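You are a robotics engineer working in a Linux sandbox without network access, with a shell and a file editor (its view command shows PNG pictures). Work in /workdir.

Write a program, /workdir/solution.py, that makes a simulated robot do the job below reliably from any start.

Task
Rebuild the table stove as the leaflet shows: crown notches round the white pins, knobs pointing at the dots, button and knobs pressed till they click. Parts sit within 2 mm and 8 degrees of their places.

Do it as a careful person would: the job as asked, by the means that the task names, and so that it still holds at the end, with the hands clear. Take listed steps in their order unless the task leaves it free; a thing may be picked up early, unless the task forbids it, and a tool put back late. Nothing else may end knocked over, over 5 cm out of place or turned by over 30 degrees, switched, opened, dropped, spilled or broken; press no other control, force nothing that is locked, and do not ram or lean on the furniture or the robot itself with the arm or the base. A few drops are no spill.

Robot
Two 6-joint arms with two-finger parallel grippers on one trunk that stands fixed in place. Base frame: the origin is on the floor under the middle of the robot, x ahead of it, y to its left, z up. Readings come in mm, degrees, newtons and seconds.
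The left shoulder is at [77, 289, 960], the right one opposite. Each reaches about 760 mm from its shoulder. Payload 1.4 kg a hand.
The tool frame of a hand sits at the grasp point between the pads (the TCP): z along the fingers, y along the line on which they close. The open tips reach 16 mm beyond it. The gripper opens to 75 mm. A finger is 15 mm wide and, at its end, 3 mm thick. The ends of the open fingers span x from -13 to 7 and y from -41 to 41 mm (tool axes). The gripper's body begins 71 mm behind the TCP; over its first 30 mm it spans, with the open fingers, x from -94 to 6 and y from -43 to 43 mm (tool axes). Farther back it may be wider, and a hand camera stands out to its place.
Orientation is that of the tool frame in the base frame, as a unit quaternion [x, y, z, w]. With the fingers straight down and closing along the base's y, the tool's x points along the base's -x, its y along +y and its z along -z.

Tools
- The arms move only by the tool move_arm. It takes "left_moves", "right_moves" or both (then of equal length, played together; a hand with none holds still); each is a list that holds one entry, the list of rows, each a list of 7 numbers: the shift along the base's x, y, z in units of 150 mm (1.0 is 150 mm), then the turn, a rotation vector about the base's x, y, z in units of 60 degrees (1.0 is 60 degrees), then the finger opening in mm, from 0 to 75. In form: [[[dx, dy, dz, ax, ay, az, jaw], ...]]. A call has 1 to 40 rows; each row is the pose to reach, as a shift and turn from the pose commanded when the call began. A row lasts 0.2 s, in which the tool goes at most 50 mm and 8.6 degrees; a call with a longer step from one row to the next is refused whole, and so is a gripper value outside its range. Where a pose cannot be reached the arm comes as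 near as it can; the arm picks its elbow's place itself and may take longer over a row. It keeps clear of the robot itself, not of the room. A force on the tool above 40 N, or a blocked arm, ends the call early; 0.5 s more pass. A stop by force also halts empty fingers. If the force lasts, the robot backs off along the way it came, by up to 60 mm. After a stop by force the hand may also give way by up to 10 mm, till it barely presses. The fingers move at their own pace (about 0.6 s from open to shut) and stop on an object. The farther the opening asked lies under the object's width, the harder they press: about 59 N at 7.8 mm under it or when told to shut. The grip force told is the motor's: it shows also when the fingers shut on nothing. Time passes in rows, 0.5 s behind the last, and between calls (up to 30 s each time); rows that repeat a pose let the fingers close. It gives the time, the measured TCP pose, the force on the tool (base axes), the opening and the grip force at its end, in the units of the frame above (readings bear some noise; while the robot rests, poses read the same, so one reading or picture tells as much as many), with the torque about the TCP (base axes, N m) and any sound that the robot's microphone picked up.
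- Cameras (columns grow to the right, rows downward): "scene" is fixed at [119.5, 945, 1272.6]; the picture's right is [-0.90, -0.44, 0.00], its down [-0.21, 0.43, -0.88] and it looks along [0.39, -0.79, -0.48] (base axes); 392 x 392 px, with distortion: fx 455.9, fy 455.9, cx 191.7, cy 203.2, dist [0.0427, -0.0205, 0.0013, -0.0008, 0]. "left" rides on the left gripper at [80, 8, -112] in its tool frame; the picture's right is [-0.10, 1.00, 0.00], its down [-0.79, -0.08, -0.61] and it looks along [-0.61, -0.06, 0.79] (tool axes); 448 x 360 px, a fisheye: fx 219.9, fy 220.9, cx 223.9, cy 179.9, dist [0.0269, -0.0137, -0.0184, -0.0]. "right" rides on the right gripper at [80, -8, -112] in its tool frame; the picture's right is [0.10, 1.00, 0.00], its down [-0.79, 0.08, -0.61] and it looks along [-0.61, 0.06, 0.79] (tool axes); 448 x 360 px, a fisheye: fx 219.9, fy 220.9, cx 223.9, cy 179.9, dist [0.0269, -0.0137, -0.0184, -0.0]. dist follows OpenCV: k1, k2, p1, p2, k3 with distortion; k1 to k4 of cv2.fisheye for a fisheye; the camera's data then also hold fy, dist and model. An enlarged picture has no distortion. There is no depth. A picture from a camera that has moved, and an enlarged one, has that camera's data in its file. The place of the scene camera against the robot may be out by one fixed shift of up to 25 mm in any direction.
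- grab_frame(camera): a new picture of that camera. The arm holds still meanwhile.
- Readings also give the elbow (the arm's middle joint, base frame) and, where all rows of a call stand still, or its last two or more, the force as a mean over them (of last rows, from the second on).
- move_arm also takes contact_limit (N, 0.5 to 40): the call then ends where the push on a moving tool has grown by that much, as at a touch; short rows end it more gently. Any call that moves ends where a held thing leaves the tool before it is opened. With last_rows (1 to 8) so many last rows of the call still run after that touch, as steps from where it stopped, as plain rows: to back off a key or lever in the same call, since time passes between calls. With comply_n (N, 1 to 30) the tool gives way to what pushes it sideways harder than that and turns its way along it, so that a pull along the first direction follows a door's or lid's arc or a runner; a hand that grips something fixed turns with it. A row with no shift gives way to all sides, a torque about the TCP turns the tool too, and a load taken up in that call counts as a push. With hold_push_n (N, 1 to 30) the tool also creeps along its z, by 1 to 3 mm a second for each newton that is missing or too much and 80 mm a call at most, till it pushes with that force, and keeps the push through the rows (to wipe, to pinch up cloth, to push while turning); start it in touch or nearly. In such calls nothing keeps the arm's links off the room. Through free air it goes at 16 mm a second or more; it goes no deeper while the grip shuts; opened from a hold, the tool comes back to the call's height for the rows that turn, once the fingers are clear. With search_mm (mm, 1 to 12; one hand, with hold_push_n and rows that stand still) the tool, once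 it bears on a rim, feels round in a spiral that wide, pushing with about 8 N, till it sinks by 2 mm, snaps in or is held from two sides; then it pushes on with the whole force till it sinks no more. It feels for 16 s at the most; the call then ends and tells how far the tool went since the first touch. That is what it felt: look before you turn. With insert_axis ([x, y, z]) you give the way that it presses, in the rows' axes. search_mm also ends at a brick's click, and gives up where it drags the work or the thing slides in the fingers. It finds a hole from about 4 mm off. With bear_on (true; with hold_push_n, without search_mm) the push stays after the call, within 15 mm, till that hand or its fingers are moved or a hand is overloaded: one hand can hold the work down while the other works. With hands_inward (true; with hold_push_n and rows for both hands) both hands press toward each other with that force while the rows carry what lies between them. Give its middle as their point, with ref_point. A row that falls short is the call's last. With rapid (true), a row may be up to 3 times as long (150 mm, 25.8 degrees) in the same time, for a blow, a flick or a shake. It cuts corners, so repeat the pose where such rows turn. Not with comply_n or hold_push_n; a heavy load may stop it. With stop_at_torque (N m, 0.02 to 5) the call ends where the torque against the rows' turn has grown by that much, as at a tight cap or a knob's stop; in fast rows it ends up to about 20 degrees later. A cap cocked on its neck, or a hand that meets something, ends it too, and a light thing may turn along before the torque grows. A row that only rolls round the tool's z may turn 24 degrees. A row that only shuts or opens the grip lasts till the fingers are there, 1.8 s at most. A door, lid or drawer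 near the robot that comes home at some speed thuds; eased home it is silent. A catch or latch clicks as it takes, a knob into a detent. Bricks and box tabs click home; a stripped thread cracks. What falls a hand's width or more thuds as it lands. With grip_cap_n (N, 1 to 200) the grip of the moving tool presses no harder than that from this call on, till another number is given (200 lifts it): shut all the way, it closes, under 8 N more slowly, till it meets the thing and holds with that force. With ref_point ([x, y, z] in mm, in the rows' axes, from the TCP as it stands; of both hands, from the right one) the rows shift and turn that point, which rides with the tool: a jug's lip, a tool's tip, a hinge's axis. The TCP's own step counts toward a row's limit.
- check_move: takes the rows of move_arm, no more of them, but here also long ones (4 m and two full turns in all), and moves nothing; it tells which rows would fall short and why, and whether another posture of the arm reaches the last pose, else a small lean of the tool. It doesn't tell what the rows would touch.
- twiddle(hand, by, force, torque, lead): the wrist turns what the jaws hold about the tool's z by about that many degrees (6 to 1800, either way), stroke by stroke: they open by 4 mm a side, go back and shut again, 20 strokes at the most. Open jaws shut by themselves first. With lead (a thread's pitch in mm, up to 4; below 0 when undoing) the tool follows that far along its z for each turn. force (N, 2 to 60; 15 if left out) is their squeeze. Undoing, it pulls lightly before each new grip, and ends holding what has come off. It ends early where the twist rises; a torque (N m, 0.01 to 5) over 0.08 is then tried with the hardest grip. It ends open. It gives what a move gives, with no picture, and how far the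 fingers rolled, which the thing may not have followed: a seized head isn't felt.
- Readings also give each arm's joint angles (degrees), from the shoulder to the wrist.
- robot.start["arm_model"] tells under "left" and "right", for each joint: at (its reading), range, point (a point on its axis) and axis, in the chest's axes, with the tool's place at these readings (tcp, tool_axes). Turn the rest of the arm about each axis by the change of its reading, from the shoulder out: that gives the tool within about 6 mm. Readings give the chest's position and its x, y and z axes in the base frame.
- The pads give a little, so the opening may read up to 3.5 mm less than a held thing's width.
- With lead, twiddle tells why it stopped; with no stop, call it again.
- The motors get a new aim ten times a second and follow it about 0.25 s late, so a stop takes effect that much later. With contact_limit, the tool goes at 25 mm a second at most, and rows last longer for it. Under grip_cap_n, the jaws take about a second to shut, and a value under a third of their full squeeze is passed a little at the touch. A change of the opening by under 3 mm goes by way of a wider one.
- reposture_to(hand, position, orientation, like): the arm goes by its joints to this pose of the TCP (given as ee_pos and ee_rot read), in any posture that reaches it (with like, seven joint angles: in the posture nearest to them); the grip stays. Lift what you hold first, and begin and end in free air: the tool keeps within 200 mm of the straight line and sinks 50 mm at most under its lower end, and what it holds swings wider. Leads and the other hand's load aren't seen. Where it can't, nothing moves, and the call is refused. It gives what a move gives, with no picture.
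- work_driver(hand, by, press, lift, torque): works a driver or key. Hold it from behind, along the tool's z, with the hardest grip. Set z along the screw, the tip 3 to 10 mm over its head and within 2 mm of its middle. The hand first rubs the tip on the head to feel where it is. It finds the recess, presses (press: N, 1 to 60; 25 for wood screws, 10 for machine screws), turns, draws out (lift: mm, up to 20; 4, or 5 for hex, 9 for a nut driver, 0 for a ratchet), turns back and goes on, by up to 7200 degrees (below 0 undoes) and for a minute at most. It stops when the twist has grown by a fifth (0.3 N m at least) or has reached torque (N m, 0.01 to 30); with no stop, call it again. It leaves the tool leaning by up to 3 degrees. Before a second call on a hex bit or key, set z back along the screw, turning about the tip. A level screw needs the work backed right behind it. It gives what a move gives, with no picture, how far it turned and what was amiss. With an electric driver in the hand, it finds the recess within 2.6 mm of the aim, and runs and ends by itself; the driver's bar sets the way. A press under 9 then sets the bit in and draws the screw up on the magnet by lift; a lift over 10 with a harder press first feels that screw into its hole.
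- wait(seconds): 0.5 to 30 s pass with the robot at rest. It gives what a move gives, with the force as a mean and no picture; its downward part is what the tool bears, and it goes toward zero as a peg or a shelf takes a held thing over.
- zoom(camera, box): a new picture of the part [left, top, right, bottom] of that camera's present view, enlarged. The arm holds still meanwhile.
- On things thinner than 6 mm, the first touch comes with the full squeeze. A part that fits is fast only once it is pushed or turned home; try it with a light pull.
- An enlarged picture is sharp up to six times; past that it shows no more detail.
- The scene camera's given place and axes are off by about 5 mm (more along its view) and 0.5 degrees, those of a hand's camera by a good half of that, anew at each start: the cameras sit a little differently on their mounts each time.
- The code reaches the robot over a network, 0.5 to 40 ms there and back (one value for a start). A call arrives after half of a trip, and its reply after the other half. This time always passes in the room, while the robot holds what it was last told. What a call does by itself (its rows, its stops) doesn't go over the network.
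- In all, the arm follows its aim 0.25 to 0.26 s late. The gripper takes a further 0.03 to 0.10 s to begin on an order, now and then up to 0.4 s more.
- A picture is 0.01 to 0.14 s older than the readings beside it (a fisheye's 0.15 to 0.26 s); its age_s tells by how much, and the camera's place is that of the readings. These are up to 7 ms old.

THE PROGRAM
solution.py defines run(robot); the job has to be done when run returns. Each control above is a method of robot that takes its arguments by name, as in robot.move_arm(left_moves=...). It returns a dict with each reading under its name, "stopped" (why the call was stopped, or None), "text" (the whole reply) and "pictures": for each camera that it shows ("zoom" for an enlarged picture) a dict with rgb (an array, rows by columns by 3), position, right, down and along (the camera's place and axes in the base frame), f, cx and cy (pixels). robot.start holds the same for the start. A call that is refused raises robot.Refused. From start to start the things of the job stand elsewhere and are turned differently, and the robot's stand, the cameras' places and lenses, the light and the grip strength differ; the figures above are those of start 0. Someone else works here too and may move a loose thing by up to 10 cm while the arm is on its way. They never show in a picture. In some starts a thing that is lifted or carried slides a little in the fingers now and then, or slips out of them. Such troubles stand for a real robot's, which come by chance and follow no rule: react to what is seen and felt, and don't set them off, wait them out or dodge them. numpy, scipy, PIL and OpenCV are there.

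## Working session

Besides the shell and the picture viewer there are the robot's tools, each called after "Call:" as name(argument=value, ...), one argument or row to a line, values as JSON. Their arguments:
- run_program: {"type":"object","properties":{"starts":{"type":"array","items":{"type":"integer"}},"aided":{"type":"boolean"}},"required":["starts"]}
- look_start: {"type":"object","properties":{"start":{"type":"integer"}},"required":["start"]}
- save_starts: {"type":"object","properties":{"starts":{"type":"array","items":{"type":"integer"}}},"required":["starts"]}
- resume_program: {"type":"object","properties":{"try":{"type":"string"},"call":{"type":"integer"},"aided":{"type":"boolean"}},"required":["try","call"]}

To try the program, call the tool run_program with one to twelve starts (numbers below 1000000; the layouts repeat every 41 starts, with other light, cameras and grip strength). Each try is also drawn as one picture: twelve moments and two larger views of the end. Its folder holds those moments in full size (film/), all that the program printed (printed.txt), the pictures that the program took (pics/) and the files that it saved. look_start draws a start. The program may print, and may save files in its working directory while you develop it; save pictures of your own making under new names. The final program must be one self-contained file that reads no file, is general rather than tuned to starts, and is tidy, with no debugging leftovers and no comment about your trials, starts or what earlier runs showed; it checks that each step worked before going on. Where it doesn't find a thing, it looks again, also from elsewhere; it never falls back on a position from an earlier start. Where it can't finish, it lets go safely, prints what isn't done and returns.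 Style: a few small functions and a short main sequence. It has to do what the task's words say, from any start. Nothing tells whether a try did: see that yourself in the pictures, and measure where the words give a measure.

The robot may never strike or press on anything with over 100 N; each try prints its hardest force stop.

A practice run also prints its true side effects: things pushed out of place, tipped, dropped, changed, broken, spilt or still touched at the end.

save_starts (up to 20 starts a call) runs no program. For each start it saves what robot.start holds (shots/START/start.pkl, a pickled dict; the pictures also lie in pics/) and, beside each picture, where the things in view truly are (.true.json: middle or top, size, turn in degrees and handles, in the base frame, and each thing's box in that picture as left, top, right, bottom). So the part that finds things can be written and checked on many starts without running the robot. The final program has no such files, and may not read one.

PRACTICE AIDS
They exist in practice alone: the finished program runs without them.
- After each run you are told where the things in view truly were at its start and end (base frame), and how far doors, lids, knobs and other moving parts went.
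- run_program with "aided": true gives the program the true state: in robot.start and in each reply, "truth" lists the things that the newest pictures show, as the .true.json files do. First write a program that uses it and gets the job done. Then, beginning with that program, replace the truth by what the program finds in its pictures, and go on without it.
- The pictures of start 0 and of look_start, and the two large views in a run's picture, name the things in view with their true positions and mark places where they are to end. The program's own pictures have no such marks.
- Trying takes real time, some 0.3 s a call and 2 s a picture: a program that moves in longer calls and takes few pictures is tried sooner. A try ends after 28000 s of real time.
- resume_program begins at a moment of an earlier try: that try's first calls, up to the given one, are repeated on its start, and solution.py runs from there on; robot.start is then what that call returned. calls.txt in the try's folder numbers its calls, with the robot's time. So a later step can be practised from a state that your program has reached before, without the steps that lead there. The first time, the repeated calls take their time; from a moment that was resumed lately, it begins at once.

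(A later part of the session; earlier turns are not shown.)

View /workdir/v/m.png

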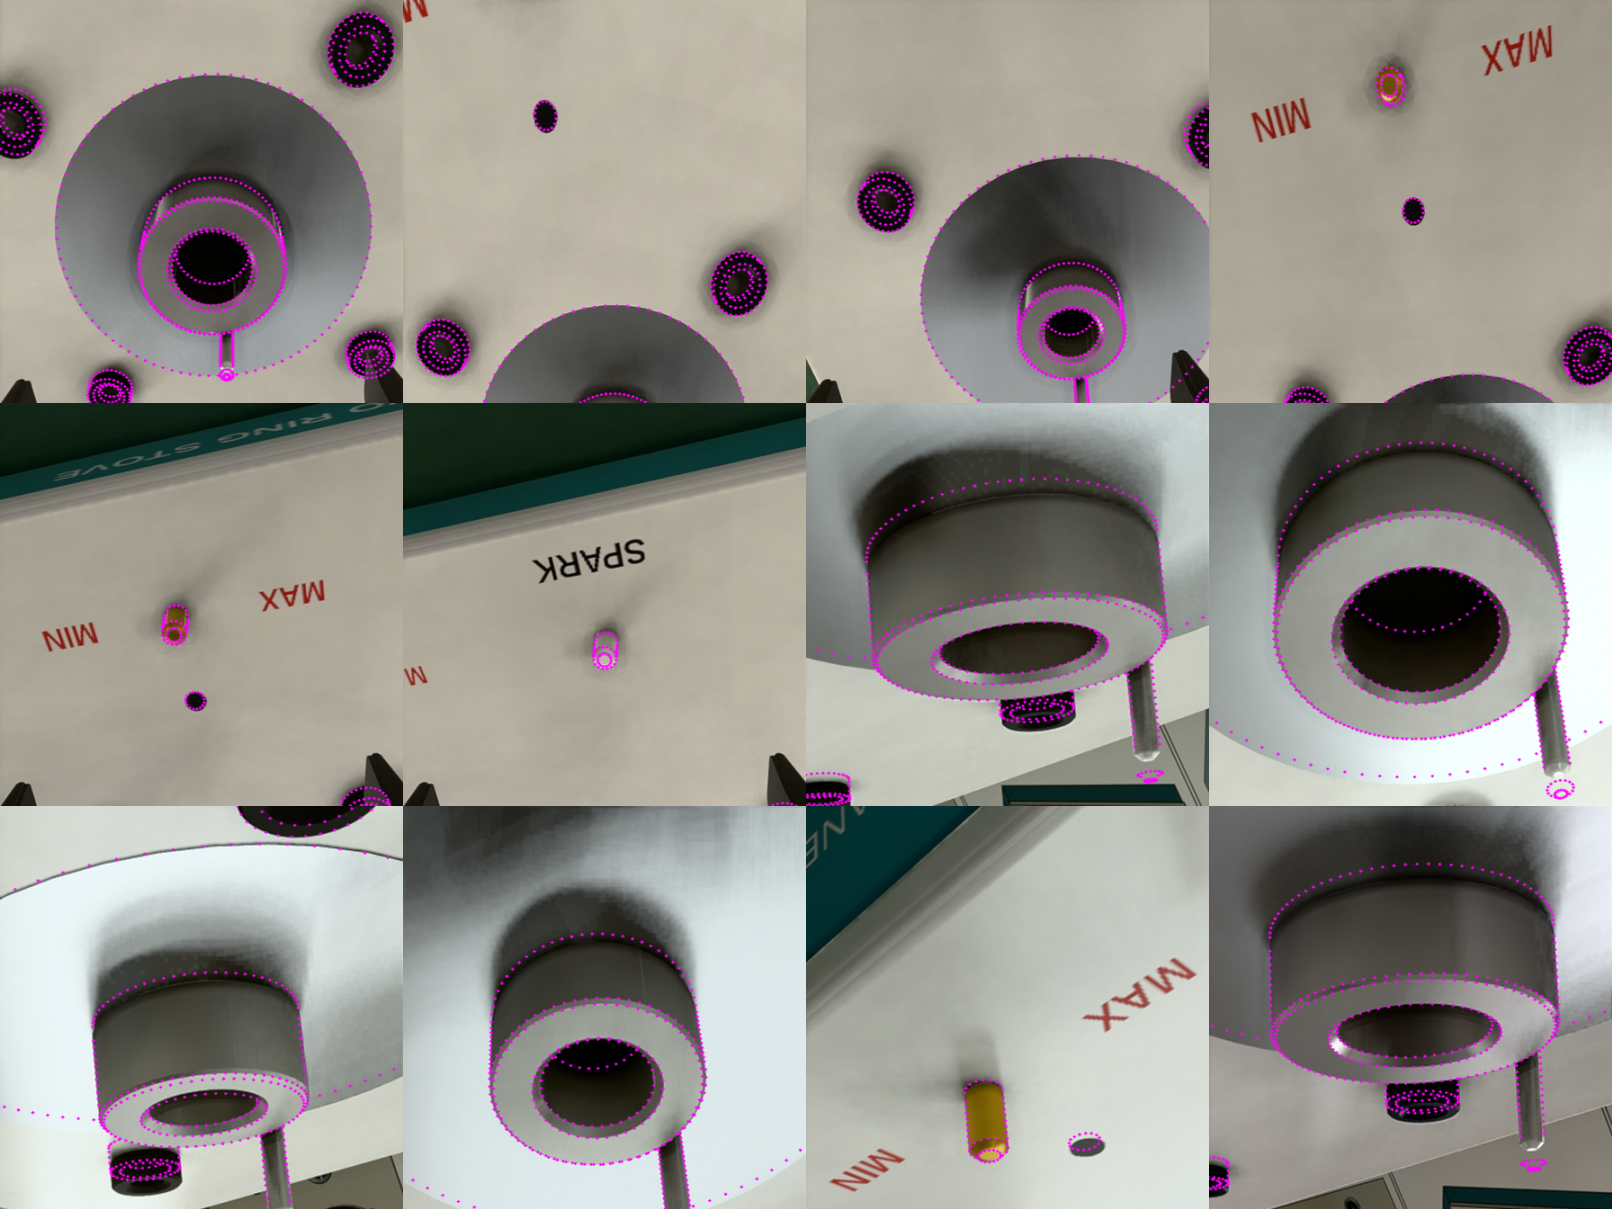

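```bash
cd /workdir; ls; ls dev runs; wc -l dev/*.py
```

```text
dev
pics
runs
shots
solution.py
start0
v
dev:
cal1.py
cal2.py
cal3.py
dim1.py
dim2.py
e1.py
e2.py
e3.py
e4.py
explib.py
explib2.py
fit.py
geo.py
kin.py
lay.py
mont.py
obs1.pkl

runs:
002_start1
003_start11
004_start8
006_start26
007_start26
008_start1
008_start27
   48 dev/cal1.py
   33 dev/cal2.py
   12 dev/cal3.py
   36 dev/dim1.py
   48 dev/dim2.py
   21 dev/e1.py
   29 dev/e2.py
   17 dev/e3.py
   19 dev/e4.py
   38 dev/explib.py
  133 dev/explib2.py
   84 dev/fit.py
   52 dev/geo.py
   33 dev/kin.py
   23 dev/lay.py
   13 dev/mont.py
  639 total
```

```bash
cd /workdir; cat dev/geo.py dev/kin.py dev/cal1.py dev/cal2.py
```

```text
import numpy as np, cv2, pickle
from scipy.spatial.transform import Rotation as Rot
from scipy.optimize import least_squares
np.set_printoptions(precision=2, suppress=True, linewidth=170)
def rz(a): return Rot.from_euler('z',a,degrees=True).as_matrix()
def ry(a): return Rot.from_euler('y',a,degrees=True).as_matrix()
def rx(a): return Rot.from_euler('x',a,degrees=True).as_matrix()
def rv(v): return Rot.from_rotvec(np.array(v,float),degrees=True).as_matrix()
def tov(R): return Rot.from_matrix(R).as_rotvec(degrees=True)
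def T(R=np.eye(3),p=(0,0,0)):
    M=np.eye(4); M[:3,:3]=R; M[:3,3]=p; return M
def ap(M,X): return np.asarray(X,float)@M[:3,:3].T+M[:3,3]
inv=np.linalg.inv
def ortho(R):
    u,_,v=np.linalg.svd(R); return u@v
class Cam:
    def __init__(s,P):
        s.rgb=P['rgb']; s.T=T(ortho(np.array([P['right'],P['down'],P['along']]).T),P['position'])
        s.f=np.array([P['f'],P.get('fy',P['f'])]); s.c=np.array([P['cx'],P['cy']]); s.model=P.get('model'); s.k=np.array(P.get('dist',[0]*5),float)
    def proj(s,X):
        X=np.asarray(X,float); k=s.k
        if s.model=='fisheye':
            r=np.maximum(np.hypot(X[...,0],X[...,1]),1e-9); t=np.arctan2(r,X[...,2]); t2=t*t
            xy=X[...,:2]*(t*(1+t2*(k[0]+t2*(k[1]+t2*(k[2]+t2*k[3]))))/r)[...,None]
        else:
            xy=X[...,:2]/np.maximum(X[...,2:],1e-6)
            if s.model:
                x,y=xy[...,0],xy[...,1]; r2=x*x+y*y; g=1+r2*(k[0]+r2*(k[1]+r2*k[4]))
                xy=np.stack([x*g+2*k[2]*x*y+k[3]*(r2+2*x*x),y*g+k[2]*(r2+2*y*y)+2*k[3]*x*y],-1)
        return xy*s.f+s.c
    def ray(s,uv):
        m=(np.asarray(uv,float)-s.c)/s.f; k=s.k
        if s.model=='fisheye':
            d=np.maximum(np.linalg.norm(m,axis=-1),1e-9); t=d.copy()
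            for _ in range(12):
                t2=t*t; t=d/(1+t2*(k[0]+t2*(k[1]+t2*(k[2]+t2*k[3]))))
            return np.concatenate([m*(np.sin(t)/d)[...,None],np.cos(t)[...,None]],-1)
        xy=m.copy()
        for _ in range(6 if s.model else 0):
            xy=xy+m-(s.proj(np.concatenate([xy,np.ones_like(xy[...,:1])],-1))-s.c)/s.f
        v=np.concatenate([xy,np.ones_like(xy[...,:1])],-1); return v/np.linalg.norm(v,axis=-1,keepdims=True)
    def w2p(s,X): return s.proj(ap(inv(s.T),X))
    def p2w(s,uv,z):
        d=s.ray(uv)@s.T[:3,:3].T; return s.T[:3,3]+d*((z-s.T[2,3])/d[...,2])[...,None]
def blobs(g,thr,amin=6,amax=5000):
    n,lab,st,ce=cv2.connectedComponentsWithStats((g<thr).astype(np.uint8))
    out=[]
    for i in range(1,n):
        if amin<=st[i,4]<=amax:
            m=(lab==i).astype(np.uint8); c=max(cv2.findContours(m,cv2.RETR_EXTERNAL,cv2.CHAIN_APPROX_NONE)[0],key=len); M=cv2.moments(c)
            if M['m00']>0: out.append((M['m10']/M['m00'],M['m01']/M['m00'],M['m00'],st[i,2],st[i,3]))
    return np.array(out)
from geo import *
G0=np.array([60,300,20,960,264,245,60,74.2,166.2,44.])
def fk(side,q,G=G0,frames=False):
    s=1 if side=='left' else -1
    q1,q2,q4,q5,q6,q7=q if len(q)==6 else np.delete(q,2)
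    F=[T(rz(-s*q1),[G[0],s*G[1],G[3]])]
    F.append(F[-1]@T(ry(q2),[G[2],0,0]))
    F.append(F[-1]@T(ry(q4-ELB),[0,0,G[4]]))
    F.append(F[-1]@T(ry(q5+ELB-90),[G[5],0,G[6]]))
    F.append(F[-1]@T(rz(s*(q6-90)*S6),[G[7],0,0]))
    F.append(F[-1]@T(rx(-s*q7*S7)))
    Tt=F[-1]@T(np.array([[0,0,1],[0,1,0],[-1,0,0.]]),[G[8],0,-G[9]])
    return (Tt,F) if frames else Tt
ELB=90;S6=1;S7=1
def ik(side,Tt):
    s=1 if side=='left' else -1
    R=Tt[:3,:3]; W=Tt[:3,3]-166.2*R[:,2]-44*R[:,0]-[60,s*300,960]
    ph=np.degrees(np.arctan2(W[1],W[0])); Rl=rz(-ph)@R; z=Rl[:,2]
    pitch=np.degrees(np.arctan2(-z[2],z[0])); yaw=np.degrees(np.arcsin(z[1]))
    Rr=(ry(pitch)@rz(yaw)).T@Rl; roll=np.degrees(np.arctan2(Rr[2,1],Rr[1,1]))
    a=np.hypot(W[0],W[1])-20-74.2*np.cos(np.radians(pitch)); b=W[2]+74.2*np.sin(np.radians(pitch))
    l1,l2=264,np.hypot(245,60); d=np.hypot(a,b); c=(d*d-l1*l1-l2*l2)/(2*l1*l2)
    e=np.arccos(np.clip(c,-1,1)); q2=np.degrees(np.arctan2(a,b)-np.arctan2(l2*np.sin(e),l1+l2*np.cos(e)))
    q4=np.degrees(e+np.arctan2(60,245))
    return np.array([-s*ph,q2,q4,pitch+90-q2-q4,90+s*yaw,-s*roll]),l1+l2-d

if __name__=='__main__':
    L=pickle.load(open('/workdir/runs/006_start26/log.pkl','rb'))
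    D=[(e[1],e[6],e[4],e[5]) for e in L if e[0]=='pic' and e[1]!='scene']
    for S6 in (1,-1):
      for S7 in (1,-1):
        def f(G): return np.concatenate([np.r_[fk(s,q,G)[:3,3]-p,5*tov(fk(s,q,G)[:3,:3]@R.T)] for s,q,p,R in D])
        r=least_squares(f,G0); print(S6,S7,r.x,np.sqrt(np.mean(r.fun**2)))
import sys; sys.path.insert(0,'/workdir/dev')
from geo import *
a=45.25
MODEL=np.array([[sx*a,b+sy*a,2.5] for b in (88,-88) for sx in (1,-1) for sy in (1,-1)]+[[-91,88,0],[-91,-88,0]])
def darkblobs(C):
    g=C.rgb.astype(np.float32).mean(2)
    G=cv2.resize(g,None,fx=3,fy=3,interpolation=cv2.INTER_CUBIC)
    bg=cv2.morphologyEx(G,cv2.MORPH_CLOSE,np.ones((91,91)))
    B=blobs(G/np.maximum(bg,60),0.5,12,9000)
    B[:,:2]=(B[:,:2]-1)/3; B[:,2]/=9
    B=B[(B[:,2]*9>0.5*B[:,3]*B[:,4])]
    return B
def stove_pose(C,S0):
    B=darkblobs(C)
    best=None; M=ap(S0,MODEL); Mc=M[:,0]+1j*M[:,1]; rays=C.ray(B[:,:2])
    for a in range(-12,13,3):
      for b in range(-12,13,3):
        Rr=rv([a,b,0]); d=rays@(Rr@C.T[:3,:3]).T; W=C.T[:3,3]+d*((S0[2,3]-C.T[2,3])/np.minimum(d[:,2],-.01))[:,None]
        Wc=W[:,0]+1j*W[:,1]; idx=np.where(abs(Wc-Mc.mean())<260)[0]; Wc=Wc[idx]
        for i,j in ((2,3),(0,1),(1,3),(5,7),(4,6),(3,6)):
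            k=(Mc[j]-Mc[i])/(Wc[None]-Wc[:,None]+1e-9); u,v=np.where((abs(np.log(k))<0.25)&(abs(Wc-Mc[i])<90)[:,None])
            if len(u)==0: continue
            D=abs((Mc[i]+(Wc[None]-Wc[u,None])*k[u,v][:,None])[:,None,:]-Mc[None,:,None]); sc=np.maximum(0,1-D.min(2)/10).sum(1); n=sc.argmax()
            if best is None or sc[n]>best[0]: best=(sc[n],D[n],idx,Rr)
    D=best[1]; ok=D.min(1)<10; uv=B[best[2][D.argmin(1)],:2]
    X0=inv(T(best[3]@C.T[:3,:3],C.T[:3,3]))@S0; x=np.zeros(6)
    for it in range(3):
        f=lambda x:(C.proj(ap(X0@T(rv(x[:3]),x[3:]),MODEL[ok]))-uv[ok]).ravel()
        x=least_squares(f,x,loss='soft_l1',f_scale=0.3).x
        D=np.linalg.norm(C.proj(ap(X0@T(rv(x[:3]),x[3:]),MODEL))[:,None]-B[None,:,:2],axis=2); ok=D.min(1)<(5,2,1.2)[it]; uv=B[D.argmin(1),:2]
        if ok.sum()<5: return None
    return X0@T(rv(x[:3]),x[3:]),ok,uv
if __name__=='__main__':
    L=pickle.load(open('/workdir/runs/006_start26/log.pkl','rb'))
    S0=T(np.eye(3),[485-10+28,130,797]); obs=[]
    for e in L:
        if e[0]=='pic' and e[1]!='scene':
            C=Cam(e[3]); C2=Cam(e[3])
            if 0:
                from kin import fk
                q=np.delete(e[6],2); C2.T=fk('right',q+[0,0,0,4.5,0,-2])@inv(fk('right',q))@C.T; C2.T[:3,3]+=[20,-20,0]
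            r=stove_pose(C2,S0)
            if r is None: print('fail'); continue
            X,ok,uv=r; Ct=S0@inv(X); E=Ct@inv(C.T)
            res=np.linalg.norm(C.proj(ap(X,MODEL[ok]))-uv[ok],axis=1)
            print(e[1][0],ok.sum(),round(res.mean(),2),'dTCP',ap(E,e[4])-e[4],'rot',tov(E[:3,:3]),'tool',e[5].T@tov(E[:3,:3]),e[6])
            obs.append((e,X,ok,uv))
    pickle.dump(obs,open('/workdir/dev/obs1.pkl','wb'))
from kin import *
obs=pickle.load(open('/workdir/dev/obs1.pkl','rb'))
L=pickle.load(open('/workdir/runs/006_start26/log.pkl','rb'))
def grav(side,q):
    Tt,F=fk(side,q,frames=True)
    ax=[F[0][:3,2],F[1][:3,1],F[2][:3,1],F[3][:3,1],F[4][:3,2],F[5][:3,0]]
    M=[(1,1.3,ap(F[1],[0,0,130])),(2,0.95,ap(F[2],[125,0,55])),(3,0.45,ap(F[3],[55,0,0])),(4,0.35,ap(F[4],[0,0,0])),(5,0.6,ap(F[5],[70,0,0]))]
    return np.array([sum(np.cross(c-F[j][:3,3],[0,0,-9.81*m])@ax[j] for k,m,c in M if k>=j)/1000 for j in range(6)])
prev={}
last={'left':np.array(L[0][1]['left_joint angles']),'right':np.array(L[0][1]['right_joint angles'])}
dirs={}
for e in L:
    if e[0]=='move':
        q=np.array(e[4][e[1]+'_joint angles']); dirs[tuple(q)]=np.delete(np.sign(q-last[e[1]]),2); last[e[1]]=q
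if __name__=='__main__':
  for mode in ['off','off+g','off+g+b','off+g+b+cam']:
    def f(x):
        S=T(rz(x[0]),np.array([503,130,797])+x[1:4]*[1,1,1]); out=[x[:4]*[1,0.5,0.5,0.1]]
        for e,X,ok,uv in obs:
            if ok.sum()<8: continue
            side=e[1]; y=x[4:28] if side=='left' else x[28:]; q=np.delete(e[6],2); C=Cam(e[3])
            dq=y[:6].copy()
            if 'g' in mode: dq+=y[6:12]*grav(side,q)
            if 'b' in mode: dq+=y[12:18]*dirs[tuple(e[6])]
            Tc=fk(side,q+dq)@inv(fk(side,q))@C.T
            if 'cam' in mode: Tc=Tc@T(rv(y[18:21]),y[21:24])
            E=(S@inv(X))@inv(Tc)
            out.append(np.r_[ap(E,S[:3,3])-S[:3,3],3*tov(E[:3,:3])])
        out.append(x[4:]*0.05)
        return np.concatenate(out)
    r=least_squares(f,np.zeros(52)); R=r.fun[4:-48].reshape(-1,6)
    print(mode,'rms',np.sqrt((R**2).mean(0)),len(R)); print(r.x[:4]); print(r.x[4:].reshape(8,6))
  print(np.array([grav(e[1],e[6]) for e,_,_,_ in obs])[:5])
```

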